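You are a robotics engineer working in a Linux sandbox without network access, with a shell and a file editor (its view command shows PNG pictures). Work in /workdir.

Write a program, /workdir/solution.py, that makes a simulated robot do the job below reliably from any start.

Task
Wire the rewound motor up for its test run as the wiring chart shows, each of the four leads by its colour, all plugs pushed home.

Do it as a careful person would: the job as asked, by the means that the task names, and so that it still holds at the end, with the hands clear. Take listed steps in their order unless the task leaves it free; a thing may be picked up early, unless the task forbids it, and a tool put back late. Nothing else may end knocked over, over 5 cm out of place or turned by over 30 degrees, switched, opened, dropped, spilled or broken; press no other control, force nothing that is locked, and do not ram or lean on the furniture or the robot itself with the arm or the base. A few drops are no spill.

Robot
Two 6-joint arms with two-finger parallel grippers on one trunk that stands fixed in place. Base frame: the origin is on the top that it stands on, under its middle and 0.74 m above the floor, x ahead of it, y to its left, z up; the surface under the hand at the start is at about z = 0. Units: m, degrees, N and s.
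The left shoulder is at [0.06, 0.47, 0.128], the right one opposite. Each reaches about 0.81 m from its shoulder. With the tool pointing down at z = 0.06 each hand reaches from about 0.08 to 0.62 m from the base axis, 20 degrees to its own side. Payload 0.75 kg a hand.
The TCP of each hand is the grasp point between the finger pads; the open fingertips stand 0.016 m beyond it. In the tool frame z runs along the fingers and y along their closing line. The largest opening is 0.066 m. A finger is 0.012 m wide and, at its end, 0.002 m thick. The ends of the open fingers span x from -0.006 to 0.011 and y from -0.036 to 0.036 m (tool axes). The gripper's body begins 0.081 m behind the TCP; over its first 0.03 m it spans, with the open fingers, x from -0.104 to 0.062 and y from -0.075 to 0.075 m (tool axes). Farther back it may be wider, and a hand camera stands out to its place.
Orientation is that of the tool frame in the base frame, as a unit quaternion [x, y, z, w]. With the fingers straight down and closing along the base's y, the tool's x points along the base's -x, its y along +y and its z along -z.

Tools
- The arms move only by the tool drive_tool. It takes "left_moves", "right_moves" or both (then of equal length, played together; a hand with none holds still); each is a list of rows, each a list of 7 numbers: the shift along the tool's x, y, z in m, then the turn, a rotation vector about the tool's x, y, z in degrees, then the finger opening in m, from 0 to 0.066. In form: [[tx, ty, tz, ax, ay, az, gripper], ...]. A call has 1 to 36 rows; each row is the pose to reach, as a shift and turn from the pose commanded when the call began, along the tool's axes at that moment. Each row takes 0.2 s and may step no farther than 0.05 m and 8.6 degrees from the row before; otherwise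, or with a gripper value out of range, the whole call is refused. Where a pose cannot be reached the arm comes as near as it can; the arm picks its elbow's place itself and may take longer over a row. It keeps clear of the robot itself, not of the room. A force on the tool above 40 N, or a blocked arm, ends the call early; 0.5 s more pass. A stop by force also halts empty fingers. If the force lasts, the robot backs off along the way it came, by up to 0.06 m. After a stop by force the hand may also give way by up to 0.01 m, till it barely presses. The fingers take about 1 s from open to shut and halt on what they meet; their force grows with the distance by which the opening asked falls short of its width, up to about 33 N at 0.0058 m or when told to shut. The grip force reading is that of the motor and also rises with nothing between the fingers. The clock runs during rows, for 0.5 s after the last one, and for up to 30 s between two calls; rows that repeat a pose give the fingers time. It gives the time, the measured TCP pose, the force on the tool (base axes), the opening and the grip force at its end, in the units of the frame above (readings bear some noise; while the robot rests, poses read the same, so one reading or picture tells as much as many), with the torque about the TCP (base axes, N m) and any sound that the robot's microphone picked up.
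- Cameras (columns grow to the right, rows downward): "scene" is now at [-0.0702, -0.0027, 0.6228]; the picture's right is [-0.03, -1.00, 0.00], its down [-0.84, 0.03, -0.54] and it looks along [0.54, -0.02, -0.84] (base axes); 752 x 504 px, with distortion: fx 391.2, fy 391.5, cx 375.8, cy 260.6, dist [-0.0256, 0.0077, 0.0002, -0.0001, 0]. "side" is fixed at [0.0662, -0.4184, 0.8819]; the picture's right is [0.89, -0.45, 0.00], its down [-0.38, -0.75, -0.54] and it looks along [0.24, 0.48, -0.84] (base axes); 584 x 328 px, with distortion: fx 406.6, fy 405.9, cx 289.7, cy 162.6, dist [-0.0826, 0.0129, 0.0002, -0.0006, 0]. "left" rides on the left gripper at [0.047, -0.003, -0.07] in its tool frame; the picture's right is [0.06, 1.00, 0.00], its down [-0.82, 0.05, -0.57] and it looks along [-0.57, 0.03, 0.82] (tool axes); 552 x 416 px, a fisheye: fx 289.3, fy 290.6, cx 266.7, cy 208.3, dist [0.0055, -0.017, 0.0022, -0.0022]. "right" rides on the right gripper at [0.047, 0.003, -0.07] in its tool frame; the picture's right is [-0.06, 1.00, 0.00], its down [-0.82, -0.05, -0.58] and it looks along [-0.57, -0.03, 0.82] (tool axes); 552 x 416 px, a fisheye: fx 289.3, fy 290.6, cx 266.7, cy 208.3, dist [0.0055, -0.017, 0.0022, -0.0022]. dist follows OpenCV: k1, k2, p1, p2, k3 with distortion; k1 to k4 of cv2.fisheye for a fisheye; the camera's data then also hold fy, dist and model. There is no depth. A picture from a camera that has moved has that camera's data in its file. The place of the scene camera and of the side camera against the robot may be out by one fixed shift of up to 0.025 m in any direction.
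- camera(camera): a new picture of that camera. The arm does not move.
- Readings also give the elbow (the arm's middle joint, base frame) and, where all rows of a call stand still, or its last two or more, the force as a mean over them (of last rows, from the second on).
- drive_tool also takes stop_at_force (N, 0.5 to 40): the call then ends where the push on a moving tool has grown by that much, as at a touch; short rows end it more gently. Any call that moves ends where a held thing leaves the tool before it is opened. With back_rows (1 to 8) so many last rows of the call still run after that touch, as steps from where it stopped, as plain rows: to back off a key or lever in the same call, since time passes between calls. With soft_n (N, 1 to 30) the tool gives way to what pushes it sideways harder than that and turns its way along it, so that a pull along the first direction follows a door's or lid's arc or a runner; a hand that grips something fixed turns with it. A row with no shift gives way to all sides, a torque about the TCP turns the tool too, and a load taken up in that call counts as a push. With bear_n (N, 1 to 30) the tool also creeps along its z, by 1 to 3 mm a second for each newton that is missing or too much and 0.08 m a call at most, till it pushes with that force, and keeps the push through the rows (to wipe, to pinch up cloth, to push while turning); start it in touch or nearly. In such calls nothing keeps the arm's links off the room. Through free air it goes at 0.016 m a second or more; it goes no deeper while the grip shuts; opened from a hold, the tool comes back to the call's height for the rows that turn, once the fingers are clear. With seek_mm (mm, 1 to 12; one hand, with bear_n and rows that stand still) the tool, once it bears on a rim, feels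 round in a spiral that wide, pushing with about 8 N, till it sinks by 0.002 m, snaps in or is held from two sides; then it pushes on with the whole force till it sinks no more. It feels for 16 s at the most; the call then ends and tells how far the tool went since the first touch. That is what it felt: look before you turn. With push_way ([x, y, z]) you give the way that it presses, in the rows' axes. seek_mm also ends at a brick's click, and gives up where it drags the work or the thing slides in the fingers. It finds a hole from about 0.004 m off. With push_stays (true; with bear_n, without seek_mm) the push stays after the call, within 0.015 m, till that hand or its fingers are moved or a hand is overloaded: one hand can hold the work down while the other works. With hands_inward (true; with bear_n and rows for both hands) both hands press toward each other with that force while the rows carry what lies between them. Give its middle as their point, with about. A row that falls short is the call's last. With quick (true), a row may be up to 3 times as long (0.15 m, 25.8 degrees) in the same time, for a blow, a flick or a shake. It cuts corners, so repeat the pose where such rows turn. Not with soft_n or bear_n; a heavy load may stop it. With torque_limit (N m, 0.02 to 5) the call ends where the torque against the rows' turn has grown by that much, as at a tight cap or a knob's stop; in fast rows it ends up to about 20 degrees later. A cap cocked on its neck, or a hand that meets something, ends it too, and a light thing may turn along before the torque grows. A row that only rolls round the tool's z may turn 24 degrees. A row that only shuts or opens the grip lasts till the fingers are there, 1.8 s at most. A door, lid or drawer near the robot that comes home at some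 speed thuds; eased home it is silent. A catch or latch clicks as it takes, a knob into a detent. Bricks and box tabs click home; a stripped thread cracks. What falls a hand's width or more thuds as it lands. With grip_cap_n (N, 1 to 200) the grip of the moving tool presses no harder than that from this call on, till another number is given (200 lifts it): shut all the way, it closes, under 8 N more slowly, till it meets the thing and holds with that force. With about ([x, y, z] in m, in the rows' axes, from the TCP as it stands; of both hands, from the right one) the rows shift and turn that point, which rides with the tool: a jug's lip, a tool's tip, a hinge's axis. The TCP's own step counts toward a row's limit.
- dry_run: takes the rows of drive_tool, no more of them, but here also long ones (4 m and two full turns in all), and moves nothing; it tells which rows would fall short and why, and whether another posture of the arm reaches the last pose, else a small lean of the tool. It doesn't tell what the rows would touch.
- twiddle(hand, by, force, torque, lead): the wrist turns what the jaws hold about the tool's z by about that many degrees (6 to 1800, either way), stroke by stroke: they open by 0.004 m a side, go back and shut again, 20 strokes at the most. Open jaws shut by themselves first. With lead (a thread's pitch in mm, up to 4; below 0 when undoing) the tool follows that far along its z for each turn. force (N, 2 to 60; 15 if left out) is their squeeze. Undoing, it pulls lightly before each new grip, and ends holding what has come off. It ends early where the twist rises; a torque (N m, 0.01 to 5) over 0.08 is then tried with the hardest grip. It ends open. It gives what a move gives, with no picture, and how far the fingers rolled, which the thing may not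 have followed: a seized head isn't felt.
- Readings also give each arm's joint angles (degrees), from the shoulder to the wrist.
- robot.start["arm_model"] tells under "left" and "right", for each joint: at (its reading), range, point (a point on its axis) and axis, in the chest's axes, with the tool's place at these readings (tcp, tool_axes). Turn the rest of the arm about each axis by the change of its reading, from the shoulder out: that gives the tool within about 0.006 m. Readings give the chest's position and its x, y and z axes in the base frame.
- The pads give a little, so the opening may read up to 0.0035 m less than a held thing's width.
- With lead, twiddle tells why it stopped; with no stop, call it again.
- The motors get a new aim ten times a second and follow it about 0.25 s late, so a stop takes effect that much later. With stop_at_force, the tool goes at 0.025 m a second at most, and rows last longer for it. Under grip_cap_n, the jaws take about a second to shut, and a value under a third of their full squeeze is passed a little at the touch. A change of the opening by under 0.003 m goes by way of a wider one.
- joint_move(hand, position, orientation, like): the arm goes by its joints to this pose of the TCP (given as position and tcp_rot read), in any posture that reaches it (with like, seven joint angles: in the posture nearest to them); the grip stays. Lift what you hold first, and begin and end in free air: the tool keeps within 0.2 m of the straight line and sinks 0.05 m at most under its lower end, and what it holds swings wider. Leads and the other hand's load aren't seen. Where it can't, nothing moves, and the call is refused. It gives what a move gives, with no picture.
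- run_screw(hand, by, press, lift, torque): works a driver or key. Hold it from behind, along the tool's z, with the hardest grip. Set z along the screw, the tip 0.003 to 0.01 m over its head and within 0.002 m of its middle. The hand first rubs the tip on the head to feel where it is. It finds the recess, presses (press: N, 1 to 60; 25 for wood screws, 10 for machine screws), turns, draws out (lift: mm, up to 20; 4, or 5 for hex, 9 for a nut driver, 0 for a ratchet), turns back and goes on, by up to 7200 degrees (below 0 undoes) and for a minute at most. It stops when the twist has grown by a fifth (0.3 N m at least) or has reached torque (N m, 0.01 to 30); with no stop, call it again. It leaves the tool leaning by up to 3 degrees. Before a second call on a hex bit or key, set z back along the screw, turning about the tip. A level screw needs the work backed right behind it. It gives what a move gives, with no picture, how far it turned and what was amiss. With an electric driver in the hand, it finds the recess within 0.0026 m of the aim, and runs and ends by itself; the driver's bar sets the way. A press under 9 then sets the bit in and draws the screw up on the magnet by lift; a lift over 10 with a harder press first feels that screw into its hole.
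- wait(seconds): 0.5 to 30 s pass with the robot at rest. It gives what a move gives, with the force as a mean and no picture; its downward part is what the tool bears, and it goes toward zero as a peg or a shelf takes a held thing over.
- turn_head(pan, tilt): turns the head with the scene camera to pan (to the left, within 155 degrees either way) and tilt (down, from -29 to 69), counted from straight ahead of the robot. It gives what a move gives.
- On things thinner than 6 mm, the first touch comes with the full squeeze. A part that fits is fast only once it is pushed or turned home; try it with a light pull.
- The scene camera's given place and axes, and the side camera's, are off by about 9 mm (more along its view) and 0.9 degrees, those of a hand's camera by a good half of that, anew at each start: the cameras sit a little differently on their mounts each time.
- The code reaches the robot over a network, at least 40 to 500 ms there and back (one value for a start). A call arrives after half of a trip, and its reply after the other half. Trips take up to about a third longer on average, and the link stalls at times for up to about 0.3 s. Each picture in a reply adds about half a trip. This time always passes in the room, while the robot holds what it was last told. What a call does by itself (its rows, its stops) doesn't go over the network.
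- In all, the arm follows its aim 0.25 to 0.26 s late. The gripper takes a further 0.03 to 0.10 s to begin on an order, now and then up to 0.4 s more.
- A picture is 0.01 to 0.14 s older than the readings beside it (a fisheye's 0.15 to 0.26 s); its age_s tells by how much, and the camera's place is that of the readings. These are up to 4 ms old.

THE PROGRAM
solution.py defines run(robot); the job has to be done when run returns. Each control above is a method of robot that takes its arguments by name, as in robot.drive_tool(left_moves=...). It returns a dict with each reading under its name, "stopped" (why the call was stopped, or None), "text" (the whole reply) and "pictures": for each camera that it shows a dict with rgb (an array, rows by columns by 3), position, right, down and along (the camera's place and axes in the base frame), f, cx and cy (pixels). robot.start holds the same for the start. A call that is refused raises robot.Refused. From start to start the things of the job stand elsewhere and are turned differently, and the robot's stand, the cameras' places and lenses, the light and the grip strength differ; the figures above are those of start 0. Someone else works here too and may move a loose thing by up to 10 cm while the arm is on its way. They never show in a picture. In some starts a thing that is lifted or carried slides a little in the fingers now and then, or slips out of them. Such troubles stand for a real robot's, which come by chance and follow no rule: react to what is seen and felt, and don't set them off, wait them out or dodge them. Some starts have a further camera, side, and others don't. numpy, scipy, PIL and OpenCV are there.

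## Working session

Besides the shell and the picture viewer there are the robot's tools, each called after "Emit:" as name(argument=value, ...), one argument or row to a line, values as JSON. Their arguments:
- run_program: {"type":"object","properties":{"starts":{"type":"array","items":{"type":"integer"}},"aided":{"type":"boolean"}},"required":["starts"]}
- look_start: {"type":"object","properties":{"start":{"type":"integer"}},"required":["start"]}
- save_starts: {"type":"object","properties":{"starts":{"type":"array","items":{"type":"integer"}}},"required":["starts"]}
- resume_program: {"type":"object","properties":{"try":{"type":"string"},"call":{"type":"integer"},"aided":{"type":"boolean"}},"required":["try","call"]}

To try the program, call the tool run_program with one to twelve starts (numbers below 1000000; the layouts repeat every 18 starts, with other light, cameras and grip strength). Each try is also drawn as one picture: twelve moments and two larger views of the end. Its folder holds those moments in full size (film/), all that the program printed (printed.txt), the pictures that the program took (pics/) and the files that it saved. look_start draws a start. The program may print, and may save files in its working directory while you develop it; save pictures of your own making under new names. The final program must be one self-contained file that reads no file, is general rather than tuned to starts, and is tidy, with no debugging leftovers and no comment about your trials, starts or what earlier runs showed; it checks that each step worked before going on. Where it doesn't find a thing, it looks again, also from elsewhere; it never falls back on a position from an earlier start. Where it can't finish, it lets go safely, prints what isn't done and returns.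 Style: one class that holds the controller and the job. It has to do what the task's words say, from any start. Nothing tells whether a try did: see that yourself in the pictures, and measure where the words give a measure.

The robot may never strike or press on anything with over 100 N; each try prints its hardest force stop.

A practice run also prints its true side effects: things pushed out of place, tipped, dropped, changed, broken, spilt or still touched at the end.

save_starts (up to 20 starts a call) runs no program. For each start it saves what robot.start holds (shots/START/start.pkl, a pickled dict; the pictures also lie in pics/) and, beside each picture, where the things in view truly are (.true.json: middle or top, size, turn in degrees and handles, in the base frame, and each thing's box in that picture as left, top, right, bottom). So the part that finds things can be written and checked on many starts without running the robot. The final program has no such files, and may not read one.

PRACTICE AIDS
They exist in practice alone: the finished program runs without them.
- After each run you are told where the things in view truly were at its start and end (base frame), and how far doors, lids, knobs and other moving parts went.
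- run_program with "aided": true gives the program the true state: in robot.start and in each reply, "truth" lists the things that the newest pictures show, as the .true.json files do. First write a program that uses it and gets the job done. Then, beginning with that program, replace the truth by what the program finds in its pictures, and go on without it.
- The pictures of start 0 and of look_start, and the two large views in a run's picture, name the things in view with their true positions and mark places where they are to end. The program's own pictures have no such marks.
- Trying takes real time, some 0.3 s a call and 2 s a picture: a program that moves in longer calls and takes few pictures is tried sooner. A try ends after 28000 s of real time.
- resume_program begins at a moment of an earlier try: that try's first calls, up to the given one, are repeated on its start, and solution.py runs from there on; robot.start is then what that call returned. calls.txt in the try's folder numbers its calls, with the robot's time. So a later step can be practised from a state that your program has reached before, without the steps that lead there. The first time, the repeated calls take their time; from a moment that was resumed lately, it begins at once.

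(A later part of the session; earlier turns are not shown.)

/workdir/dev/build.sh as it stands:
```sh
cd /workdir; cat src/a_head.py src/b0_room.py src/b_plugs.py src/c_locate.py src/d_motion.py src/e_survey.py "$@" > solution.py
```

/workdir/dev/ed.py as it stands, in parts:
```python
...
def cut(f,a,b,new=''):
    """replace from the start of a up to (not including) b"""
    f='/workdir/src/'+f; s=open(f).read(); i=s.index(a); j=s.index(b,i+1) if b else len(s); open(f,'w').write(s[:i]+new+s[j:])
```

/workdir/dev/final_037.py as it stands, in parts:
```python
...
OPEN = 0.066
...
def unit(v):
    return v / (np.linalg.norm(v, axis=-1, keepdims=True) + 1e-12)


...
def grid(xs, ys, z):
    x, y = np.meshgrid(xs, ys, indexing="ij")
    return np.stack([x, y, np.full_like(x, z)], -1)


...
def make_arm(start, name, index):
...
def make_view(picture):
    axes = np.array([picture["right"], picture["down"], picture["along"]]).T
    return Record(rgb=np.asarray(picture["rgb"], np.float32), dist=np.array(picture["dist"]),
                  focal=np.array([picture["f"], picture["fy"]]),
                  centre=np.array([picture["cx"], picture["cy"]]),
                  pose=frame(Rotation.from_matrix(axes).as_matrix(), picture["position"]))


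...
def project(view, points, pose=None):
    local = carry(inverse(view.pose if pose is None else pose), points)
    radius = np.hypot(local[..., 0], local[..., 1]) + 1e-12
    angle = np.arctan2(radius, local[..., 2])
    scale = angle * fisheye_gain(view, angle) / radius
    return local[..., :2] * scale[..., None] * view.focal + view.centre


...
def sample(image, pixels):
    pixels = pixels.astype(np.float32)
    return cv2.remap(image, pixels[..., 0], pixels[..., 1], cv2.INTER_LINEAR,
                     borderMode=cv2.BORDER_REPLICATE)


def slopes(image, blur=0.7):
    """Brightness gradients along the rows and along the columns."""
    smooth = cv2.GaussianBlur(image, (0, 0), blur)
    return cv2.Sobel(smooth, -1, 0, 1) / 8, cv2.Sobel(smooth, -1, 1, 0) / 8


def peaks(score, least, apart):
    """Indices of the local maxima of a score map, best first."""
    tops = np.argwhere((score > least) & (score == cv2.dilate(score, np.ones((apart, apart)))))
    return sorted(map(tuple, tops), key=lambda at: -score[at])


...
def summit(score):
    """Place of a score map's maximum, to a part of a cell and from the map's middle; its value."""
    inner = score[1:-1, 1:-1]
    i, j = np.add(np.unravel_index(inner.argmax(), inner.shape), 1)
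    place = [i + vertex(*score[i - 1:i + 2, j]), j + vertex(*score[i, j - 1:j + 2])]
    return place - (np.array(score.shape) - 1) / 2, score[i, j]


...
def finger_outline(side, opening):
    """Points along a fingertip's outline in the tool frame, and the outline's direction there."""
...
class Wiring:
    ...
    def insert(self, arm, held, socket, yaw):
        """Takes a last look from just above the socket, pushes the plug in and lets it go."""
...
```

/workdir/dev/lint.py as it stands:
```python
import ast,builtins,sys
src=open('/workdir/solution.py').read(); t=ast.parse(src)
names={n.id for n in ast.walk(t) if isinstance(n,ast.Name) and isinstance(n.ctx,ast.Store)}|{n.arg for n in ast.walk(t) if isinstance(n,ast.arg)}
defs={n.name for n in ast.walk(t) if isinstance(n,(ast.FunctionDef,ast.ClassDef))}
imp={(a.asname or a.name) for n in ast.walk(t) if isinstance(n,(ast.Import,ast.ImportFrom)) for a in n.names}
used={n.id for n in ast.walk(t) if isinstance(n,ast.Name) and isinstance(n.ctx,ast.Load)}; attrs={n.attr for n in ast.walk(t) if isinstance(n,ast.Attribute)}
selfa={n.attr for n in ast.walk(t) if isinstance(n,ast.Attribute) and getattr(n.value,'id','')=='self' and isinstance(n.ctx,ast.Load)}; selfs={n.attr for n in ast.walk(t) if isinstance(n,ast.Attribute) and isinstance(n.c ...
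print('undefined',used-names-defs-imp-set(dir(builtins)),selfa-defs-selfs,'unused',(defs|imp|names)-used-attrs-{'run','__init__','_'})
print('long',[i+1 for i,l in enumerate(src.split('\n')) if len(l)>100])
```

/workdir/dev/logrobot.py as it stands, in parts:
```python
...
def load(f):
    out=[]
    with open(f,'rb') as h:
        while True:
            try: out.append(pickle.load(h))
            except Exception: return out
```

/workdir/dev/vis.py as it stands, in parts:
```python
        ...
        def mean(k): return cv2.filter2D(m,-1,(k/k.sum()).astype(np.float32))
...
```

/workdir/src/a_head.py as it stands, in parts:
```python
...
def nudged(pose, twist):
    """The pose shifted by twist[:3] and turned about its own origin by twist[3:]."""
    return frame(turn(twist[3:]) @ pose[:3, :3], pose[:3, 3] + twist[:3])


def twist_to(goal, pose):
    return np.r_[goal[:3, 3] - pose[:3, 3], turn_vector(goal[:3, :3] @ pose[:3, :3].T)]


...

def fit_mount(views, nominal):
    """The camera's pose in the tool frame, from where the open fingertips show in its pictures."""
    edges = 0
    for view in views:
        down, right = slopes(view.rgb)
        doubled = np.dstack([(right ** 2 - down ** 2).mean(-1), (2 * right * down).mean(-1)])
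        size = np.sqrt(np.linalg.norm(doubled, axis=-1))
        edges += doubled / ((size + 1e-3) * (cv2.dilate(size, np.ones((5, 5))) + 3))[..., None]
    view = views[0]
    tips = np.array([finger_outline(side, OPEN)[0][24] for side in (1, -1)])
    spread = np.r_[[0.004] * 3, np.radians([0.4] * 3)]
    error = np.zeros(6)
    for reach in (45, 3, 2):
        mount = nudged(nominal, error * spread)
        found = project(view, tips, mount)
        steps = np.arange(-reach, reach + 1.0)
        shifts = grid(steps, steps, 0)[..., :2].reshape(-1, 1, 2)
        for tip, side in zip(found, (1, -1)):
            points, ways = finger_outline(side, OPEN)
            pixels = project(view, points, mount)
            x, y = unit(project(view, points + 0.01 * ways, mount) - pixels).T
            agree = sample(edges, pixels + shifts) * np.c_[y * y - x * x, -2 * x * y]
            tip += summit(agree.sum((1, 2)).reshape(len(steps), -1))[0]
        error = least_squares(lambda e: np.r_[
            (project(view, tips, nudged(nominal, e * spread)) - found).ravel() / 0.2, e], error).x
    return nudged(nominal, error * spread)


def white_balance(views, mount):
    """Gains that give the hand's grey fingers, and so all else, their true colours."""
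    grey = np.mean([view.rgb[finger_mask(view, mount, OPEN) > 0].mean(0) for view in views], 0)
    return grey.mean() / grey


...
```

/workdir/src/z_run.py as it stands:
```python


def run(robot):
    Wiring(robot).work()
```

View /workdir/v/a.png

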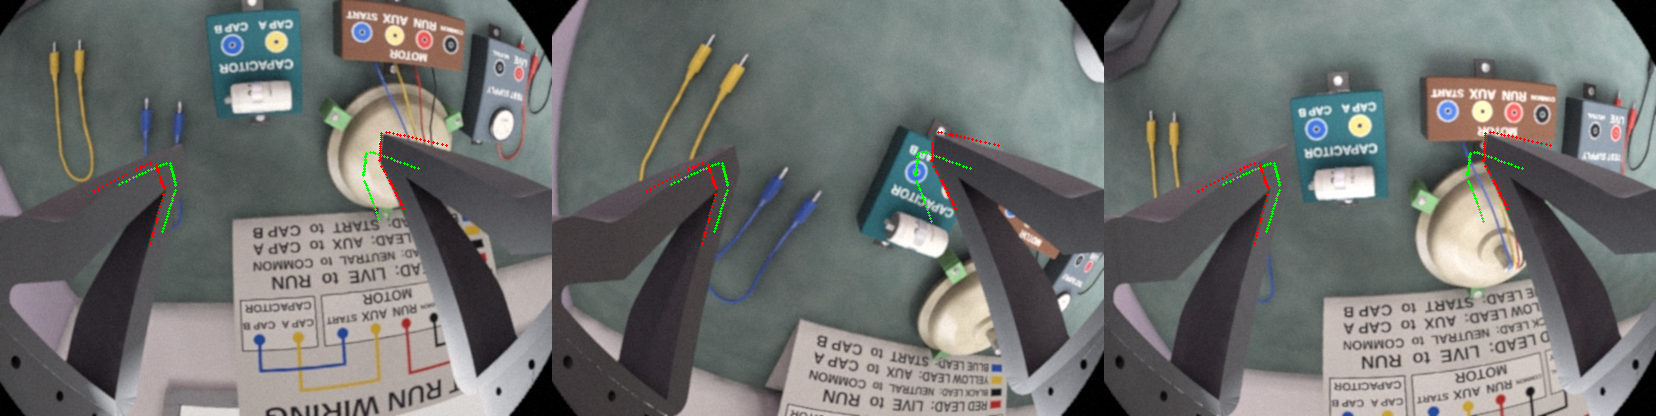

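```bash
cd /workdir/dev && cat > t73.py <<'E'
import sys,json,glob,os,pickle; sys.path.insert(0,'/workdir/dev')
from final_037 import *
from PIL import Image
np.set_printoptions(precision=1,suppress=True,linewidth=200)
st=pickle.load(open(glob.glob('/workdir/shots/*/start.pkl')[0],'rb'))
NOM={n:make_arm(st,n,0).mount for n in('left','right')}
def pic(p):
    j=json.load(open(p[:-4]+'.json')); j['rgb']=np.array(Image.open(p).convert('RGB')); return j
def sets():
    seen=set()
    for r in sorted(glob.glob('/workdir/runs/*_start*'),reverse=True):
        s=r.split('start')[1]
        for name in NOM:
            ps=sorted(p for p in glob.glob(f'{r}/pics/00*_{name}.png'))[:3]
            if len(ps)==3 and (s,name) not in seen and os.path.basename(ps[0]).startswith('000') and int(os.path.basename(r)[:3])>12:
                seen.add((s,name)); yield os.path.basename(r),name,ps
def maps(views,nominal,reach=45):
    edges = 0
    for view in views:
        down, right = slopes(view.rgb)
        doubled = np.dstack([(right ** 2 - down ** 2).mean(-1), (2 * right * down).mean(-1)])
        size = np.sqrt(np.linalg.norm(doubled, axis=-1))
        edges += doubled / ((size + 1e-3) * (cv2.dilate(size, np.ones((5, 5))) + 3))[..., None]
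    view=views[0]; out=[]
    steps = np.arange(-reach, reach + 1.0)
    shifts = grid(steps, steps, 0)[..., :2].reshape(-1, 1, 2)
    for side in (1,-1):
        points, ways = finger_outline(side, OPEN)
        pixels = project(view, points, nominal)
        x, y = unit(project(view, points + 0.01 * ways, nominal) - pixels).T
        agree = sample(edges, pixels + shifts) * np.c_[y * y - x * x, -2 * x * y]
        out.append(agree.sum((1, 2)).reshape(len(steps), -1)/len(views)/48)
    return out
if __name__=='__main__':
    rows=[]
    for r,name,ps in sets():
        views=[make_view(pic(p)) for p in ps]; m=maps(views,NOM[name]); res=[]
        for own,other in zip(m,m[::-1]):
            s,v=summit(own); pk=peaks(own,-1,15); j=own+cv2.dilate(other,np.ones((41,7))); sj,vj=summit(j); pj=[p for p in peaks(j,-1,15) if np.linalg.norm(np.array(p)-45-sj)>4]
            res.append((s,v,own[pk[1]],sj,vj,j[pj[0]]))
        rows.append((r,name,res))
    pickle.dump(rows,open('/tmp/t73.pkl','wb'))
    print(len(rows))
    d=np.array([a[3]-b[3] for _,_,(a,b) in rows]); print('diff',d.mean(0),d.std(0),d.min(0),d.max(0))
    d=np.array([a[3]+b[3] for _,_,(a,b) in rows])/2; print('mean',d.mean(0),d.std(0),d.min(0),d.max(0))
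    rows.sort(key=lambda r:min(x[1]-x[2] for x in r[2]))
    for r,name,res in rows[:20]: print(r,name,' | '.join(f"{s} {v:.2f}/{v2:.2f} -> {sj} {vj:.2f}/{j2:.2f}" for s,v,v2,sj,vj,j2 in res))
E
time python3 t73.py
```

```text
188
diff [ 0.1 -0.1] [10.4  1.7] [-20.  -3.] [20.1  3. ]
mean [-3.6 -3. ] [ 9.1 10. ] [-30.  -22.3] [23.5 30.3]
040_start45010 right [ 16.8 -18.7] 0.49/0.29 -> [ 16.8 -18.7] 0.75/0.45 | [-10.9   3.3] 0.28/0.26 -> [ 12.3 -19. ] 0.75/0.58
017_start66 left [-5.2 -4. ] 0.34/0.31 -> [-5.2 -3.8] 0.94/0.86 | [ 1.4 -0.6] 0.60/0.28 -> [ 1.4 -0.8] 0.94/0.44
025_start105 left [-4.7 -1.9] 0.42/0.35 -> [-4.7 -1.9] 1.03/0.69 | [-0.1 -2.7] 0.61/0.28 -> [-0.1 -2.7] 1.03/0.63
025_start108 right [ 4.  -4.9] 0.58/0.26 -> [ 4.  -4.9] 0.95/0.48 | [-5.1 -5.4] 0.36/0.29 -> [-5.1 -5.4] 0.95/0.40
036_start1802 right [ -3.2 -10.5] 0.59/0.28 -> [ -3.2 -10.5] 1.01/0.59 | [  4.7 -10.5] 0.42/0.34 -> [  4.7 -10.5] 1.01/0.68
037_start2701 left [-10.1  11.1] 0.62/0.37 -> [-10.   11.1] 1.05/0.73 | [10.7 12. ] 0.45/0.36 -> [ 9.8 12.6] 1.05/0.75
026_start114 left [-7.3 -7.5] 0.43/0.34 -> [-7.1 -6.8] 0.92/0.89 | [10.2 -2.2] 0.55/0.33 -> [10.8 -3.8] 0.92/0.62
038_start45012 right [-2.4 -5. ] 0.58/0.25 -> [-2.4 -5. ] 0.96/0.61 | [-2.4 -2.9] 0.39/0.29 -> [-2.4 -2.9] 0.96/0.64
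032_start1800 left [-27.1  18.6] 0.40/0.31 -> [-26.8  18.6] 0.88/0.70 | [-6.4 19.6] 0.49/0.30 -> [-6.8 20.3] 0.88/0.61
026_start113 right [14.7  5.2] 0.53/0.24 -> [14.7  5.2] 0.91/0.54 | [14.3  7.6] 0.38/0.28 -> [14.3  7.6] 0.91/0.64
024_start81 right [-0.  -7.6] 0.54/0.29 -> [-0.  -7.6] 0.96/0.65 | [13.7 -6. ] 0.43/0.33 -> [13.7 -6. ] 0.96/0.64
024_start79 right [-0.1 -4.9] 0.59/0.28 -> [-0.1 -4.9] 1.06/0.69 | [ 2.7 -3.4] 0.47/0.37 -> [ 2.7 -3.4] 1.06/0.67
037_start2713 right [-25.1   3.8] 0.59/0.33 -> [-25.1   3.8] 1.04/0.73 | [-15.9   4.1] 0.45/0.34 -> [-15.9   4.1] 1.04/0.71
037_start2707 right [3.9 3.8] 0.45/0.29 -> [3.9 3.8] 0.85/0.58 | [6.1 2.5] 0.40/0.29 -> [6.1 2.5] 0.85/0.45
017_start55 right [ -8.9 -15.8] 0.56/0.29 -> [ -8.9 -15.8] 0.99/0.69 | [ -1.6 -14.1] 0.44/0.32 -> [ -1.6 -14.1] 0.99/0.67
038_start2717 right [12.3 -6.2] 0.50/0.30 -> [12.2 -6. ] 0.93/0.53 | [-7.4  0.2] 0.43/0.30 -> [-7.6 -3.3] 0.93/0.65
032_start1810 right [-9.1 -2.5] 0.60/0.29 -> [-9.1 -2.5] 1.04/0.61 | [-6.5 -2.8] 0.44/0.31 -> [-6.5 -2.8] 1.04/0.42
017_start69 left [  6.3 -12.4] 0.37/0.24 -> [  6.3 -12.4] 0.83/0.59 | [  6.9 -15. ] 0.46/0.25 -> [  6.9 -15. ] 0.83/0.57
038_start45014 left [-16.3   2. ] 0.52/0.40 -> [-16.3   2. ] 1.06/0.58 | [0.  2.6] 0.54/0.30 -> [0.  2.6] 1.06/0.69
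032_start1803 right [-6.7 -1.1] 0.56/0.30 -> [-6.7 -1.1] 0.99/0.72 | [-4.7  1.2] 0.44/0.30 -> [-4.7  1.2] 0.99/0.62
real	0m23.556s
user	0m16.965s
sys	0m1.848s
```

```bash
cd /workdir/dev && cat > t74.py <<'E'
from t73 import *
data=[(r,name,[make_view(pic(p)) for p in ps]) for r,name,ps in sets()]
for _,_,vs in data:
    for v in vs: v.rgb=v.rgb.astype(np.uint8)
def edges_of(views,k,blur,floor):
    edges=0
    for view in views:
        rgb=view.rgb.astype(np.float32); grey=rgb.mean(-1,keepdims=True)
        rgb=rgb+k*cv2.GaussianBlur(rgb-grey,(0,0),blur)
        down, right = slopes(rgb)
        doubled = np.dstack([(right ** 2 - down ** 2).mean(-1), (2 * right * down).mean(-1)])
        size = np.sqrt(np.linalg.norm(doubled, axis=-1))
        edges += doubled / ((size + 1e-3) * (cv2.dilate(size, np.ones((5, 5))) + floor))[..., None]
    return edges/len(views)
def maps2(view,edges,nominal,reach=45):
    out=[]
    steps = np.arange(-reach, reach + 1.0)
    shifts = grid(steps, steps, 0)[..., :2].reshape(-1, 1, 2)
    for side in (1,-1):
        points, ways = finger_outline(side, OPEN)
        pixels = project(view, points, nominal)
        x, y = unit(project(view, points + 0.01 * ways, nominal) - pixels).T
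        agree = sample(edges, pixels + shifts) * np.c_[y * y - x * x, -2 * x * y]
        out.append(agree.sum((1, 2)).reshape(len(steps), -1)/48)
    return out
for k,blur,floor in ((0,1,3),(0,1,1),(2,1,3),(2,1,1),(4,1.3,1)):
    rows=[]
    for r,name,views in data:
        m=maps2(views[0],edges_of(views,k,blur,floor),NOM[name])
        for own,other in zip(m,m[::-1]):
            j=own+cv2.dilate(other,np.ones((71,17))); sj,vj=summit(j)
            far=lambda M:[p for p in peaks(M,-1,9) if np.linalg.norm(np.array(p)-45-sj)>4][0]
            at=tuple((sj+45).round().astype(int))
            rows.append((vj-j[far(j)],own[at]-own[far(own)],own[at],r,name,sj,np.array(far(j))-45-sj))
    rows.sort(key=lambda r:r[0]); print(k,blur,floor,'own margin',np.sort([r[1] for r in rows])[[0,1,2,5,10,100]]*100)
    for r in rows[:5]: print('   %.2f %.2f %.2f'%r[:3],*r[3:])
E
time python3 t74.py
```

```text
0 1 3 own margin [-2.5  1.   1.4  7.   9.4 20.9]
   0.01 0.01 0.49 017_start67 left [-23.    9.6] [-0.  -5.6]
   0.01 0.01 0.51 037_start2708 right [ 4.6 -1. ] [0.4 5. ]
   0.03 0.03 0.34 017_start66 left [-5.2 -4. ] [19.2  8. ]
   0.03 -0.03 0.26 040_start45010 right [ 12.3 -19. ] [-18.3   7. ]
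   0.07 0.01 0.54 017_start67 left [11.6 11.8] [-2.6 -7.8]
0 1 1 own margin [ 0.3  1.8  2.9 13.2 14.1 23.3]
   0.00 0.00 0.56 037_start2708 right [ 4.6 -1. ] [0.4 5. ]
   0.02 0.02 0.52 017_start67 left [-23.    9.7] [-0.  -5.7]
   0.08 0.03 0.36 040_start45010 right [ 12.3 -19. ] [-18.3   7. ]
   0.09 0.03 0.60 017_start67 left [11.6 11.8] [-2.6 -7.8]
   0.09 0.09 0.45 017_start66 left [-5.3 -4. ] [19.3  8. ]
2 1 3 own margin [ 1.1  2.   3.  13.2 14.9 23.1]
   0.02 0.02 0.51 017_start67 left [-23.    9.8] [-0.  -5.8]
   0.03 0.03 0.54 037_start2708 right [ 4.6 -1. ] [0.4 5. ]
   0.07 0.01 0.55 017_start67 left [11.6 11.8] [-2.6 -7.8]
   0.11 0.11 0.41 017_start66 left [-5.2 -3.9] [19.2  8.9]
   0.13 0.09 0.39 040_start45010 right [ 12.4 -18.9] [-18.4   6.9]
2 1 1 own margin [ 2.1  3.1  3.5 14.7 17.5 25.5]
   0.02 0.02 0.59 037_start2708 right [ 4.6 -1. ] [0.4 5. ]
   0.04 0.04 0.55 017_start67 left [-23.    9.9] [-0.  -5.9]
   0.09 0.03 0.60 017_start67 left [11.6 11.8] [-2.6 -7.8]
   0.15 0.15 0.54 032_start1807 left [  6.6 -22.5] [-3.6  9.5]
   0.15 0.15 0.70 017_start65 left [  7.6 -22.5] [14.4 -4.5]
4 1.3 1 own margin [ 2.4  3.1  3.5 13.7 17.6 26.5]
   0.03 0.03 0.62 037_start2708 right [ 4.7 -1. ] [0.3 5. ]
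   0.04 0.04 0.57 017_start67 left [-23.    9.9] [-0.  -5.9]
   0.09 0.02 0.61 017_start67 left [11.6 11.8] [-2.6 -7.8]
   0.13 0.13 0.55 032_start1807 left [  6.3 -21.3] [-3.3  8.3]
   0.16 0.16 0.72 017_start65 left [  7.6 -22.4] [14.4 -4.6]
real	1m12.682s
user	1m12.533s
sys	0m1.884s
```

```bash
cd /workdir/dev && python3 - <<'E'
from ed import *
cut('a_head.py','def fit_mount(views, nominal):','def white_balance(views, mount):','''def lasting_edges(views):
    """The edges that pictures have in common, as vectors at twice their angle.

    Hue counts more than brightness, since a finger may be just as bright as the bench.
    """
    edges = 0
    for view in views:
        hue = cv2.GaussianBlur(view.rgb - view.rgb.mean(-1, keepdims=True), (0, 0), 1)
        down, right = slopes(view.rgb + 2 * hue)
        doubled = np.dstack([(right ** 2 - down ** 2).mean(-1), (2 * right * down).mean(-1)])
        size = np.sqrt(np.linalg.norm(doubled, axis=-1))
        edges += doubled / ((size + 1e-3) * (cv2.dilate(size, np.ones((5, 5))) + 1))[..., None]
    return edges


def match_fingertip(view, edges, mount, side, reach):
    """How well an open fingertip's outline lies on edges, for each shift of up to reach pixels."""
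    steps = np.arange(-reach, reach + 1.0)
    shifts = grid(steps, steps, 0)[..., :2].reshape(-1, 1, 2)
    points, ways = finger_outline(side, OPEN)
    pixels = project(view, points, mount)
    x, y = unit(project(view, points + 0.01 * ways, mount) - pixels).T
    agree = sample(edges, pixels + shifts) * np.c_[y * y - x * x, -2 * x * y]
    return agree.sum((1, 2)).reshape(len(steps), -1)


def fit_mount(views, nominal):
    """The camera's pose in the tool frame, from where the open fingertips show in its pictures."""
    view, edges = views[0], lasting_edges(views)
    tips = np.array([finger_outline(side, OPEN)[0][24] for side in (1, -1)])
    leeway = np.ones((81, 17))      # how differently the two tips can be shifted, in pixels
    spread = np.r_[[0.004] * 3, np.radians([0.4] * 3)]
    error = np.zeros(6)
    for reach in (50, 5, 2):
        mount = nudged(nominal, error * spread)
        scores = [match_fingertip(view, edges, mount, side, reach) for side in (1, -1)]
        found = project(view, tips, mount) + [summit(own + cv2.dilate(other, leeway))[0]
                                              for own, other in (scores, scores[::-1])]
        error = least_squares(lambda e: np.r_[
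            (project(view, tips, nudged(nominal, e * spread)) - found).ravel() / 0.2, e], error).x
    return nudged(nominal, error * spread)


''')
E
cat ed.py; cd /workdir; sh dev/build.sh src/f_job.py src/z_run.py; grep -n "def white_balance" solution.py; cd dev; cat > t75.py <<'E'
from t73 import *
sys.path.insert(0,'/workdir'); import solution as N
np.set_printoptions(precision=2)
rows=[]
for r,name,ps in sets():
    views=[make_view(pic(p)) for p in ps]
    a,b=fit_mount(views,NOM[name]),N.fit_mount(views,NOM[name])
    rows.append((twist_to(b,a),twist_to(b,NOM[name]),r,name))
sc=np.r_[[1e3]*3,[57.3]*3]
D=np.array([r[0] for r in rows])*sc; M=np.array([r[1] for r in rows])*sc
print(np.median(D,0),np.percentile(abs(D),90,axis=0)); print(M.mean(0),M.std(0),M.min(0),M.max(0))
rows.sort(key=lambda r:-np.linalg.norm(r[0][:3]))
for r in rows[:10]: print(r[0]*sc,r[1]*sc,*r[2:])
E
python3 t75.py
```

```text
def sub(f,a,b,n=1):
    f='/workdir/src/'+f if '/' not in f else f
    s=open(f).read(); assert a in s,(f,a); open(f,'w').write(s.replace(a,b) if n==0 else s.replace(a,b,n))
def cut(f,a,b,new=''):
    """replace from the start of a up to (not including) b"""
    f='/workdir/src/'+f; s=open(f).read(); i=s.index(a); j=s.index(b,i+1) if b else len(s); open(f,'w').write(s[:i]+new+s[j:])
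339:def white_balance(views, mount):
[-0.   -0.    0.02 -0.    0.    0.  ] [0.03 0.02 0.08 0.02 0.   0.04]
[-0.9   1.32 -0.27 -0.03 -0.02 -0.01] [4.26 3.14 5.33 0.17 0.05 0.32] [-10.06  -8.3  -11.75  -0.47  -0.12  -0.82] [13.89 10.31 15.46  0.39  0.17  0.89]
[  2.92  -4.64 -12.27   1.89  -0.05  -3.78] [-5.72 -5.42 -0.65  0.05 -0.09  0.13] 040_start45010 right
[-0.23  0.22 -0.78 -0.35 -0.01  0.58] [11.17  5.76 -7.99 -0.1   0.11 -0.05] 032_start1800 left
[-0.43 -0.08 -0.38  0.36 -0.01 -0.56] [13.89  0.19 -5.   -0.26  0.17  0.37] 038_start2716 left
[-0.16  0.01 -0.44 -0.29 -0.01  0.54] [-5.63  2.06 15.46  0.    0.03 -0.05] 017_start67 left
[ 0.08 -0.02 -0.32  0.01 -0.   -0.03] [ 8.77 -0.73 -9.54  0.06  0.06 -0.12] 037_start2701 left
[ 0.05 -0.02 -0.16  0.02 -0.   -0.03] [ 7.63  4.73 -1.22 -0.42  0.11  0.56] 038_start45015 right
[-0.05 -0.04  0.14  0.01  0.   -0.01] [ 1.65 -5.01  1.51 -0.22  0.04  0.61] 026_start113 right
[ 0.03 -0.03 -0.15  0.03 -0.   -0.06] [ 7.33 -1.84 -7.24  0.04  0.06  0.01] 024_start72 right
[-0.05  0.1   0.05 -0.03 -0.    0.05] [-5.29 -0.97  8.32 -0.18 -0.02  0.39] 038_start2717 right
[-0.01  0.03 -0.12 -0.04 -0.    0.06] [ 6.14  1.22  2.82 -0.16  0.11  0.22] 032_start1811 right
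```

```bash
cd /workdir && sh dev/build.sh src/f_job.py src/z_run.py && python3 dev/lint.py; cp solution.py dev/final_041.py; tail -5 solution.py
```

```text
undefined set() set() unused set()
long []
                    print(f"Not done: the {colour} lead is not home in {name} on the {box}.")


def run(robot):
    Wiring(robot).work()
```

Emit:
run_program(
  starts=[45010,63000,63001,63002,63003,63004,63005,63006,63007,63008,63009,63010],
)

```text
start 45010: the program ran to its end; ended at 704 s after 518 calls; force stops 0; side effects: none; picture: runs/041_start45010/film.png
truly, at the start (base frame, m): red test lead middle [0.362, 0.214, 0.003]; red test plug middle [0.262, 0.236, 0.006], turned -103.0 degrees; red test plug middle [0.253, 0.196, 0.006], turned -103.0 degrees; black test lead middle [0.276, 0.281, 0.003]; black test plug middle [0.181, 0.333, 0.006], turned -108.0 degrees; black test plug middle [0.168, 0.293, 0.006], turned -108.0 degrees; yellow test lead middle [0.363, -0.439, 0.003]; yellow test plug middle [0.264, -0.393, 0.006], turned -104.0 degrees; yellow test plug middle [0.254, -0.434, 0.006], turned -104.0 degrees; blue test lead middle [0.465, -0.326, 0.003]; blue test plug middle [0.368, -0.278, 0.006], turned -105.0 degrees; blue test plug middle [0.357, -0.318, 0.006], turned -105.0 degrees; wiring chart middle [0.619, -0.02, 0.133], turned -90.0 degrees
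truly, at the end (base frame, m): red test lead middle [0.285, 0.109, 0.069]; red test plug middle [0.285, 0.161, 0.052], turned -87.0 degrees; red test plug middle [0.272, -0.002, 0.052], turned -50.0 degrees; black test lead middle [0.309, 0.07, 0.139]; black test plug middle [0.272, 0.034, 0.052], turned -163.0 degrees; black test plug middle [0.285, 0.119, 0.052], turned -101.0 degrees; yellow test lead middle [0.307, -0.097, 0.135]; yellow test plug middle [0.283, -0.159, 0.052], turned -83.0 degrees; yellow test plug middle [0.272, -0.038, 0.052], turned -21.0 degrees; blue test lead middle [0.303, -0.136, 0.134]; blue test plug middle [0.283, -0.201, 0.052], turned -93.0 degrees; blue test plug middle [0.272, -0.074, 0.052], turned -42.0 degrees; slot insulator middle [0.231, 0.506, 0.028], turned 0.0 degrees; slot insulator middle [0.231, 0.54, 0.028], turned 0.0 degrees; knurled lock nut middle [0.315, 0.53, 0.007], turned -90.0 degrees; slot insulator middle [0.231, 0.574, 0.028], turned 0.0 degrees
All four leads are wired as the chart shows, and all plugs are home.

start 63000: the program ran to its end; ended at 608 s after 457 calls; force stops 0; side effects: none; picture: runs/041_start63000/film.png
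truly, at the start (base frame, m): red test lead middle [0.355, 0.259, 0.003]; red test plug middle [0.259, 0.293, 0.006], turned -110.0 degrees; red test plug middle [0.244, 0.254, 0.006], turned -110.0 degrees; black test lead middle [0.369, 0.363, 0.003]; black test plug middle [0.269, 0.403, 0.006], turned -101.0 degrees; black test plug middle [0.261, 0.362, 0.006], turned -101.0 degrees; yellow test lead middle [0.385, -0.3, 0.003]; yellow test plug middle [0.277, -0.304, 0.006], turned -77.0 degrees; yellow test plug middle [0.287, -0.345, 0.006], turned -77.0 degrees; blue test lead middle [0.241, -0.175, 0.004]; blue test plug middle [0.169, -0.114, 0.006], turned -66.0 degrees; blue test plug middle [0.186, -0.152, 0.006], turned -66.0 degrees; wiring chart middle [0.613, 0.024, 0.133], turned -92.0 degrees
truly, at the end (base frame, m): red test lead middle [0.287, 0.157, 0.071]; red test plug middle [0.285, 0.211, 0.052], turned -88.0 degrees; red test plug middle [0.272, 0.048, 0.052], turned 16.0 degrees; black test lead middle [0.31, 0.122, 0.14]; black test plug middle [0.272, 0.084, 0.052], turned -148.0 degrees; black test plug middle [0.285, 0.169, 0.052], turned -100.0 degrees; yellow test lead middle [0.327, -0.046, 0.111]; yellow test plug middle [0.283, -0.109, 0.052], turned -82.0 degrees; yellow test plug middle [0.272, 0.012, 0.052], turned -9.0 degrees; blue test lead middle [0.318, -0.081, 0.111]; blue test plug middle [0.283, -0.151, 0.052], turned -82.0 degrees; blue test plug middle [0.272, -0.024, 0.052], turned -6.0 degrees; knurled lock nut middle [0.315, 0.58, 0.007], turned -90.0 degrees; slot insulator middle [0.231, 0.624, 0.028], turned 0.0 degrees; slot insulator middle [0.231, 0.658, 0.028], turned 0.0 degrees; black shaft collar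 middle [0.315, 0.65, 0.01], turned -90.0 degrees
All four leads are wired as the chart shows, and all plugs are home.

start 63001: the program ran to its end; ended at 499 s after 419 calls; force stops 0; side effects: none; picture: runs/041_start63001/film.png
truly, at the start (base frame, m): red test lead middle [0.409, 0.214, 0.003]; red test plug middle [0.317, 0.272, 0.006], turned -111.0 degrees; red test plug middle [0.302, 0.233, 0.006], turned -111.0 degrees; black test lead middle [0.285, 0.269, 0.003]; black test plug middle [0.22, 0.246, 0.006], turned -105.0 degrees; black test plug middle [0.209, 0.206, 0.006], turned -105.0 degrees; yellow test lead middle [0.36, -0.39, 0.003]; yellow test plug middle [0.26, -0.35, 0.006], turned -101.0 degrees; yellow test plug middle [0.252, -0.391, 0.006], turned -101.0 degrees; blue test lead middle [0.257, -0.297, 0.003]; blue test plug middle [0.161, -0.246, 0.006], turned -107.0 degrees; blue test plug middle [0.149, -0.287, 0.006], turned -107.0 degrees; wiring chart middle [0.613, 0.004, 0.133], turned -90.0 degrees
truly, at the end (base frame, m): red test lead middle [0.315, 0.076, 0.106]; red test plug middle [0.285, 0.161, 0.052], turned -94.0 degrees; red test plug middle [0.272, -0.002, 0.052], turned -17.0 degrees; black test lead middle [0.233, 0.111, 0.091]; black test plug middle [0.285, 0.119, 0.052], turned -101.0 degrees; black test plug middle [0.272, 0.034, 0.052], turned 20.0 degrees; yellow test lead middle [0.304, -0.098, 0.138]; yellow test plug middle [0.283, -0.159, 0.052], turned -83.0 degrees; yellow test plug middle [0.272, -0.038, 0.052], turned -35.0 degrees; blue test lead middle [0.302, -0.137, 0.135]; blue test plug middle [0.283, -0.201, 0.052], turned -77.0 degrees; blue test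 plug middle [0.272, -0.074, 0.052], turned -15.0 degrees; black shaft collar middle [0.315, 0.6, 0.01], turned -90.0 degrees; insulator peg board middle [0.23, 0.608, 0.012], turned -90.0 degrees; slot insulator middle [0.231, 0.642, 0.028], turned 0.0 degrees; slot insulator middle [0.231, 0.676, 0.028], turned 0.0 degrees
All four leads are wired as the chart shows, and all plugs are home.

start 63002: the program ran to its end; ended at 580 s after 370 calls; force stops 0; side effects: none; picture: runs/041_start63002/film.png
truly, at the start (base frame, m): red test lead middle [0.229, 0.306, 0.006]; red test plug middle [0.13, 0.261, 0.006], turned -56.0 degrees; red test plug middle [0.154, 0.227, 0.006], turned -56.0 degrees; black test lead middle [0.336, 0.262, 0.003]; black test plug middle [0.239, 0.296, 0.006], turned -111.0 degrees; black test plug middle [0.225, 0.257, 0.006], turned -111.0 degrees; yellow test lead middle [0.371, -0.295, 0.003]; yellow test plug middle [0.263, -0.297, 0.006], turned -78.0 degrees; yellow test plug middle [0.271, -0.338, 0.006], turned -78.0 degrees; blue test lead middle [0.202, -0.086, 0.008]; blue test plug middle [0.122, -0.14, 0.006], turned -55.0 degrees; blue test plug middle [0.146, -0.174, 0.006], turned -55.0 degrees; wiring chart middle [0.609, -0.007, 0.133], turned -89.0 degrees
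truly, at the end (base frame, m): red test lead middle [0.309, 0.126, 0.116]; red test plug middle [0.272, 0.048, 0.052], turned -160.0 degrees; red test plug middle [0.285, 0.211, 0.052], turned -100.0 degrees; black test lead middle [0.307, 0.129, 0.139]; black test plug middle [0.285, 0.169, 0.052], turned -106.0 degrees; black test plug middle [0.272, 0.084, 0.052], turned -36.0 degrees; yellow test lead middle [0.3, -0.049, 0.138]; yellow test plug middle [0.283, -0.109, 0.052], turned -83.0 degrees; yellow test plug middle [0.272, 0.012, 0.052], turned -16.0 degrees; blue test lead middle [0.31, -0.075, 0.11]; blue test plug middle [0.283, -0.151, 0.052], turned -81.0 degrees; blue test plug middle [0.272, -0.024, 0.052], turned 31.0 degrees; slot insulator middle [0.231, 0.556, 0.028], turned 0.0 degrees; slot insulator middle [0.231, 0.59, 0.028], turned 0.0 degrees; knurled lock nut middle [0.315, 0.58, 0.007], turned -90.0 degrees; insulator peg board middle [0.23, 0.658, 0.012], turned -90.0 degrees
All four leads are wired as the chart shows, and all plugs are home.

start 63003: the program ran to its end; ended at 627 s after 445 calls; force stops 0; side effects: none; picture: runs/041_start63003/film.png
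truly, at the start (base frame, m): red test lead middle [0.47, 0.285, 0.003]; red test plug middle [0.361, 0.294, 0.006], turned -83.0 degrees; red test plug middle [0.366, 0.252, 0.006], turned -83.0 degrees; black test lead middle [0.384, 0.354, 0.003]; black test plug middle [0.29, 0.407, 0.006], turned -108.0 degrees; black test plug middle [0.277, 0.368, 0.006], turned -108.0 degrees; yellow test lead middle [0.243, -0.226, 0.003]; yellow test plug middle [0.135, -0.214, 0.006], turned -55.0 degrees; yellow test plug middle [0.159, -0.249, 0.006], turned -55.0 degrees; blue test lead middle [0.211, -0.144, 0.003]; blue test plug middle [0.131, -0.091, 0.006], turned -68.0 degrees; blue test plug middle [0.146, -0.13, 0.006], turned -68.0 degrees; wiring chart middle [0.612, -0.001, 0.133], turned -92.0 degrees
truly, at the end (base frame, m): red test lead middle [0.308, 0.131, 0.112]; red test plug middle [0.285, 0.211, 0.052], turned -87.0 degrees; red test plug middle [0.272, 0.048, 0.052], turned -66.0 degrees; black test lead middle [0.31, 0.123, 0.14]; black test plug middle [0.272, 0.084, 0.052], turned -148.0 degrees; black test plug middle [0.285, 0.169, 0.052], turned -100.0 degrees; yellow test lead middle [0.291, -0.044, 0.141]; yellow test plug middle [0.283, -0.109, 0.052], turned -80.0 degrees; yellow test plug middle [0.272, 0.012, 0.052], turned -59.0 degrees; blue test lead middle [0.271, -0.119, 0.081]; blue test plug middle [0.272, -0.024, 0.052], turned -97.0 degrees; blue test plug middle [0.283, -0.151, 0.052], turned -83.0 degrees; black shaft collar middle [0.315, 0.65, 0.01], turned -90.0 degrees; insulator peg board middle [0.23, 0.658, 0.012], turned -90.0 degrees
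All four leads are wired as the chart shows, and all plugs are home.

start 63004: the program ran to its end; ended at 449 s after 367 calls; force stops 0; side effects: none; picture: runs/041_start63004/film.png
truly, at the start (base frame, m): red test lead middle [0.28, 0.311, 0.004]; red test plug middle [0.172, 0.323, 0.006], turned -88.0 degrees; red test plug middle [0.175, 0.282, 0.006], turned -85.0 degrees; black test lead middle [0.347, 0.36, 0.003]; black test plug middle [0.259, 0.432, 0.006], turned -122.0 degrees; black test plug middle [0.255, 0.397, 0.006], turned -127.0 degrees; yellow test lead middle [0.303, -0.319, 0.003]; yellow test plug middle [0.195, -0.33, 0.006], turned -73.0 degrees; yellow test plug middle [0.207, -0.37, 0.006], turned -73.0 degrees; blue test lead middle [0.171, -0.158, 0.003]; blue test plug middle [0.098, -0.096, 0.006], turned -70.0 degrees; blue test plug middle [0.112, -0.135, 0.006], turned -70.0 degrees; wiring chart middle [0.571, -0.007, 0.133], turned -90.0 degrees
truly, at the end (base frame, m): red test lead middle [0.263, 0.128, 0.102]; red test plug middle [0.235, 0.211, 0.052], turned -96.0 degrees; red test plug middle [0.222, 0.048, 0.052], turned -66.0 degrees; black test lead middle [0.259, 0.123, 0.141]; black test plug middle [0.222, 0.084, 0.052], turned -148.0 degrees; black test plug middle [0.235, 0.169, 0.052], turned -97.0 degrees; yellow test lead middle [0.254, -0.047, 0.135]; yellow test plug middle [0.233, -0.109, 0.052], turned -86.0 degrees; yellow test plug middle [0.222, 0.012, 0.052], turned 6.0 degrees; blue test lead middle [0.213, -0.111, 0.06]; blue test plug middle [0.233, -0.151, 0.052], turned -83.0 degrees; blue test plug middle [0.222, -0.024, 0.052], turned -68.0 degrees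; slot insulator middle [0.181, 0.556, 0.028], turned 0.0 degrees; knurled lock nut middle [0.265, 0.58, 0.007], turned -90.0 degrees; slot insulator middle [0.181, 0.59, 0.028], turned 0.0 degrees; slot insulator middle [0.181, 0.624, 0.028], turned 0.0 degrees
All four leads are wired as the chart shows, and all plugs are home.

start 63005: the program ran to its end; ended at 584 s after 368 calls; force stops 0; side effects: none; picture: runs/041_start63005/film.png
truly, at the start (base frame, m): red test lead middle [0.281, 0.315, 0.003]; red test plug middle [0.173, 0.325, 0.006], turned -84.0 degrees; red test plug middle [0.177, 0.283, 0.006], turned -84.0 degrees; black test lead middle [0.327, 0.423, 0.003]; black test plug middle [0.218, 0.424, 0.006], turned -80.0 degrees; black test plug middle [0.226, 0.383, 0.006], turned -80.0 degrees; yellow test lead middle [0.402, -0.435, 0.003]; yellow test plug middle [0.328, -0.356, 0.006], turned -126.0 degrees; yellow test plug middle [0.303, -0.389, 0.006], turned -126.0 degrees; blue test lead middle [0.334, -0.204, 0.003]; blue test plug middle [0.224, -0.198, 0.006], turned -74.0 degrees; blue test plug middle [0.236, -0.238, 0.006], turned -74.0 degrees; wiring chart middle [0.614, -0.029, 0.133], turned -90.0 degrees
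truly, at the end (base frame, m): red test lead middle [0.312, 0.126, 0.118]; red test plug middle [0.272, 0.048, 0.052], turned -165.0 degrees; red test plug middle [0.285, 0.211, 0.052], turned -99.0 degrees; black test lead middle [0.307, 0.123, 0.141]; black test plug middle [0.272, 0.084, 0.052], turned -151.0 degrees; black test plug middle [0.285, 0.169, 0.052], turned -98.0 degrees; yellow test lead middle [0.304, -0.048, 0.136]; yellow test plug middle [0.283, -0.109, 0.052], turned -86.0 degrees; yellow test plug middle [0.272, 0.012, 0.052], turned -6.0 degrees; blue test lead middle [0.307, -0.083, 0.131]; blue test plug middle [0.283, -0.151, 0.052], turned -79.0 degrees; blue test plug middle [0.272, -0.024, 0.052], turned -22.0 degrees; slot insulator middle [0.231, 0.556, 0.028], turned 0.0 degrees; slot insulator middle [0.231, 0.59, 0.028], turned 0.0 degrees; knurled lock nut middle [0.315, 0.58, 0.007], turned -90.0 degrees; slot insulator middle [0.231, 0.624, 0.028], turned 0.0 degrees
All four leads are wired as the chart shows, and all plugs are home.

start 63006: the program ran to its end; ended at 674 s after 450 calls; force stops 0; side effects: none; picture: runs/041_start63006/film.png
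truly, at the start (base frame, m): red test lead middle [0.413, 0.247, 0.003]; red test plug middle [0.334, 0.319, 0.006], turned -126.0 degrees; red test plug middle [0.31, 0.285, 0.006], turned -126.0 degrees; black test lead middle [0.347, 0.415, 0.003]; black test plug middle [0.24, 0.427, 0.006], turned -85.0 degrees; black test plug middle [0.243, 0.386, 0.006], turned -85.0 degrees; yellow test lead middle [0.469, -0.358, 0.003]; yellow test plug middle [0.369, -0.317, 0.006], turned -101.0 degrees; yellow test plug middle [0.361, -0.358, 0.006], turned -101.0 degrees; blue test lead middle [0.297, -0.239, 0.003]; blue test plug middle [0.221, -0.162, 0.006], turned -124.0 degrees; blue test plug middle [0.197, -0.197, 0.006], turned -124.0 degrees; wiring chart middle [0.613, 0.024, 0.133], turned -89.0 degrees
truly, at the end (base frame, m): red test lead middle [0.31, 0.126, 0.103]; red test plug middle [0.285, 0.211, 0.052], turned -97.0 degrees; red test plug middle [0.272, 0.048, 0.052], turned 14.0 degrees; black test lead middle [0.309, 0.122, 0.14]; black test plug middle [0.272, 0.084, 0.052], turned -146.0 degrees; black test plug middle [0.285, 0.169, 0.052], turned -99.0 degrees; yellow test lead middle [0.31, -0.047, 0.133]; yellow test plug middle [0.283, -0.109, 0.052], turned -80.0 degrees; yellow test plug middle [0.272, 0.012, 0.052], turned -23.0 degrees; blue test lead middle [0.312, -0.087, 0.118]; blue test plug middle [0.272, -0.024, 0.052], turned -151.0 degrees; blue test plug middle [0.283, -0.151, 0.052], turned -94.0 degrees; slot insulator middle [0.231, 0.556, 0.028], turned 0.0 degrees; slot insulator middle [0.231, 0.59, 0.028], turned 0.0 degrees; knurled lock nut middle [0.315, 0.58, 0.007], turned -90.0 degrees; slot insulator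 middle [0.231, 0.624, 0.028], turned 0.0 degrees
All four leads are wired as the chart shows, and all plugs are home.

start 63007: the program ran to its end; ended at 1002 s after 531 calls; force stops 0; side effects: none; picture: runs/041_start63007/film.png
truly, at the start (base frame, m): red test lead middle [0.224, 0.237, 0.004]; red test plug middle [0.156, 0.228, 0.006], turned -118.0 degrees; red test plug middle [0.136, 0.191, 0.006], turned -118.0 degrees; black test lead middle [0.314, 0.31, 0.003]; black test plug middle [0.208, 0.288, 0.006], turned -67.0 degrees; black test plug middle [0.225, 0.249, 0.006], turned -67.0 degrees; yellow test lead middle [0.438, -0.281, 0.003]; yellow test plug middle [0.341, -0.331, 0.006], turned -52.0 degrees; yellow test plug middle [0.367, -0.364, 0.006], turned -52.0 degrees; blue test lead middle [0.382, -0.225, 0.003]; blue test plug middle [0.286, -0.227, 0.006], turned -56.0 degrees; blue test plug middle [0.309, -0.262, 0.006], turned -56.0 degrees; wiring chart middle [0.613, -0.027, 0.133], turned -90.0 degrees
truly, at the end (base frame, m): red test lead middle [0.259, 0.153, 0.067]; red test plug middle [0.285, 0.211, 0.052], turned -98.0 degrees; red test plug middle [0.272, 0.048, 0.052], turned -81.0 degrees; black test lead middle [0.335, 0.133, 0.089]; black test plug middle [0.285, 0.169, 0.052], turned -82.0 degrees; black test plug middle [0.272, 0.084, 0.052], turned -21.0 degrees; yellow test lead middle [0.305, -0.047, 0.135]; yellow test plug middle [0.283, -0.109, 0.052], turned -81.0 degrees; yellow test plug middle [0.272, 0.012, 0.052], turned -8.0 degrees; blue test lead middle [0.27, -0.055, 0.098]; blue test plug middle [0.272, -0.024, 0.052], turned -166.0 degrees; blue test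 plug middle [0.283, -0.151, 0.052], turned -87.0 degrees; slot insulator middle [0.231, 0.59, 0.028], turned 0.0 degrees; knurled lock nut middle [0.315, 0.58, 0.007], turned -90.0 degrees; slot insulator middle [0.231, 0.624, 0.028], turned 0.0 degrees; slot insulator middle [0.231, 0.658, 0.028], turned 0.0 degrees
All four leads are wired as the chart shows, and all plugs are home.

start 63008: the program ran to its end; ended at 573 s after 392 calls; force stops 0; side effects: none; picture: runs/041_start63008/film.png
truly, at the start (base frame, m): red test lead middle [0.418, 0.331, 0.003]; red test plug middle [0.311, 0.317, 0.006], turned -71.0 degrees; red test plug middle [0.323, 0.277, 0.006], turned -72.0 degrees; black test lead middle [0.278, 0.313, 0.003]; black test plug middle [0.172, 0.331, 0.006], turned -88.0 degrees; black test plug middle [0.173, 0.289, 0.006], turned -88.0 degrees; yellow test lead middle [0.399, -0.353, 0.003]; yellow test plug middle [0.302, -0.305, 0.006], turned -106.0 degrees; yellow test plug middle [0.29, -0.345, 0.006], turned -106.0 degrees; blue test lead middle [0.223, -0.263, 0.003]; blue test plug middle [0.146, -0.187, 0.006], turned -123.0 degrees; blue test plug middle [0.123, -0.222, 0.006], turned -123.0 degrees; wiring chart middle [0.562, 0.015, 0.133], turned -89.0 degrees
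truly, at the end (base frame, m): red test lead middle [0.265, 0.126, 0.1]; red test plug middle [0.235, 0.211, 0.052], turned -98.0 degrees; red test plug middle [0.222, 0.048, 0.052], turned -25.0 degrees; black test lead middle [0.275, 0.122, 0.119]; black test plug middle [0.235, 0.169, 0.052], turned -96.0 degrees; black test plug middle [0.222, 0.084, 0.052], turned 22.0 degrees; yellow test lead middle [0.272, -0.044, 0.116]; yellow test plug middle [0.233, -0.109, 0.052], turned -80.0 degrees; yellow test plug middle [0.222, 0.012, 0.052], turned -24.0 degrees; blue test lead middle [0.265, -0.086, 0.109]; blue test plug middle [0.222, -0.024, 0.052], turned -147.0 degrees; blue test plug middle [0.233, -0.151, 0.052], turned -85.0 degrees; slot insulator middle [0.181, 0.556, 0.028], turned 0.0 degrees; knurled lock nut middle [0.265, 0.58, 0.007], turned -90.0 degrees; slot insulator middle [0.181, 0.59, 0.028], turned 0.0 degrees; slot insulator middle [0.181, 0.624, 0.028], turned 0.0 degrees
All four leads are wired as the chart shows, and all plugs are home.

start 63009: the program ran to its end; ended at 542 s after 394 calls; force stops 0; side effects: none; picture: runs/041_start63009/film.png
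truly, at the start (base frame, m): red test lead middle [0.425, 0.264, 0.003]; red test plug middle [0.324, 0.302, 0.006], turned -99.0 degrees; red test plug middle [0.317, 0.261, 0.006], turned -99.0 degrees; black test lead middle [0.276, 0.328, 0.003]; black test plug middle [0.185, 0.359, 0.006], turned -118.0 degrees; black test plug middle [0.165, 0.322, 0.006], turned -118.0 degrees; yellow test lead middle [0.459, -0.4, 0.003]; yellow test plug middle [0.384, -0.321, 0.006], turned -125.0 degrees; yellow test plug middle [0.36, -0.356, 0.006], turned -125.0 degrees; blue test lead middle [0.289, -0.201, 0.003]; blue test plug middle [0.179, -0.19, 0.006], turned -72.0 degrees; blue test plug middle [0.192, -0.23, 0.006], turned -72.0 degrees; wiring chart middle [0.609, 0.036, 0.133], turned -90.0 degrees
truly, at the end (base frame, m): red test lead middle [0.315, 0.125, 0.103]; red test plug middle [0.285, 0.211, 0.052], turned -86.0 degrees; red test plug middle [0.272, 0.048, 0.052], turned 9.0 degrees; black test lead middle [0.286, 0.116, 0.147]; black test plug middle [0.272, 0.084, 0.052], turned -109.0 degrees; black test plug middle [0.285, 0.169, 0.052], turned -101.0 degrees; yellow test lead middle [0.306, -0.047, 0.135]; yellow test plug middle [0.283, -0.109, 0.052], turned -89.0 degrees; yellow test plug middle [0.272, 0.012, 0.052], turned -12.0 degrees; blue test lead middle [0.264, -0.118, 0.064]; blue test plug middle [0.283, -0.151, 0.052], turned -80.0 degrees; blue test plug middle [0.272, -0.024, 0.052], turned -72.0 degrees; knurled lock nut middle [0.315, 0.58, 0.007], turned -90.0 degrees; slot insulator middle [0.231, 0.658, 0.028], turned 0.0 degrees; black shaft collar middle [0.315, 0.65, 0.01], turned -90.0 degrees; insulator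 peg board middle [0.23, 0.658, 0.012], turned -90.0 degrees
All four leads are wired as the chart shows, and all plugs are home.

start 63010: the program ran to its end; ended at 597 s after 452 calls; force stops 0; side effects: none; picture: runs/041_start63010/film.png
truly, at the start (base frame, m): red test lead middle [0.362, 0.214, 0.003]; red test plug middle [0.262, 0.236, 0.006], turned -103.0 degrees; red test plug middle [0.253, 0.196, 0.006], turned -103.0 degrees; black test lead middle [0.276, 0.281, 0.003]; black test plug middle [0.181, 0.333, 0.006], turned -108.0 degrees; black test plug middle [0.168, 0.293, 0.006], turned -108.0 degrees; yellow test lead middle [0.363, -0.439, 0.003]; yellow test plug middle [0.264, -0.393, 0.006], turned -104.0 degrees; yellow test plug middle [0.254, -0.434, 0.006], turned -104.0 degrees; blue test lead middle [0.465, -0.326, 0.003]; blue test plug middle [0.368, -0.278, 0.006], turned -105.0 degrees; blue test plug middle [0.357, -0.319, 0.006], turned -105.0 degrees; wiring chart middle [0.619, -0.02, 0.133], turned -90.0 degrees
truly, at the end (base frame, m): red test lead middle [0.296, 0.119, 0.101]; red test plug middle [0.285, 0.16, 0.052], turned -89.0 degrees; red test plug middle [0.272, -0.002, 0.052], turned -46.0 degrees; black test lead middle [0.285, 0.126, 0.098]; black test plug middle [0.272, 0.034, 0.052], turned -163.0 degrees; black test plug middle [0.285, 0.119, 0.052], turned -88.0 degrees; yellow test lead middle [0.304, -0.098, 0.137]; yellow test plug middle [0.283, -0.159, 0.052], turned -89.0 degrees; yellow test plug middle [0.272, -0.038, 0.052], turned -20.0 degrees; blue test lead middle [0.307, -0.136, 0.132]; blue test plug middle [0.283, -0.201, 0.052], turned -78.0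 degrees; blue test plug middle [0.272, -0.074, 0.052], turned -33.0 degrees; slot insulator middle [0.231, 0.506, 0.028], turned 0.0 degrees; slot insulator middle [0.231, 0.54, 0.028], turned 0.0 degrees; knurled lock nut middle [0.315, 0.53, 0.007], turned -90.0 degrees; slot insulator middle [0.231, 0.574, 0.028], turned 0.0 degrees
All four leads are wired as the chart shows, and all plugs are home.
```

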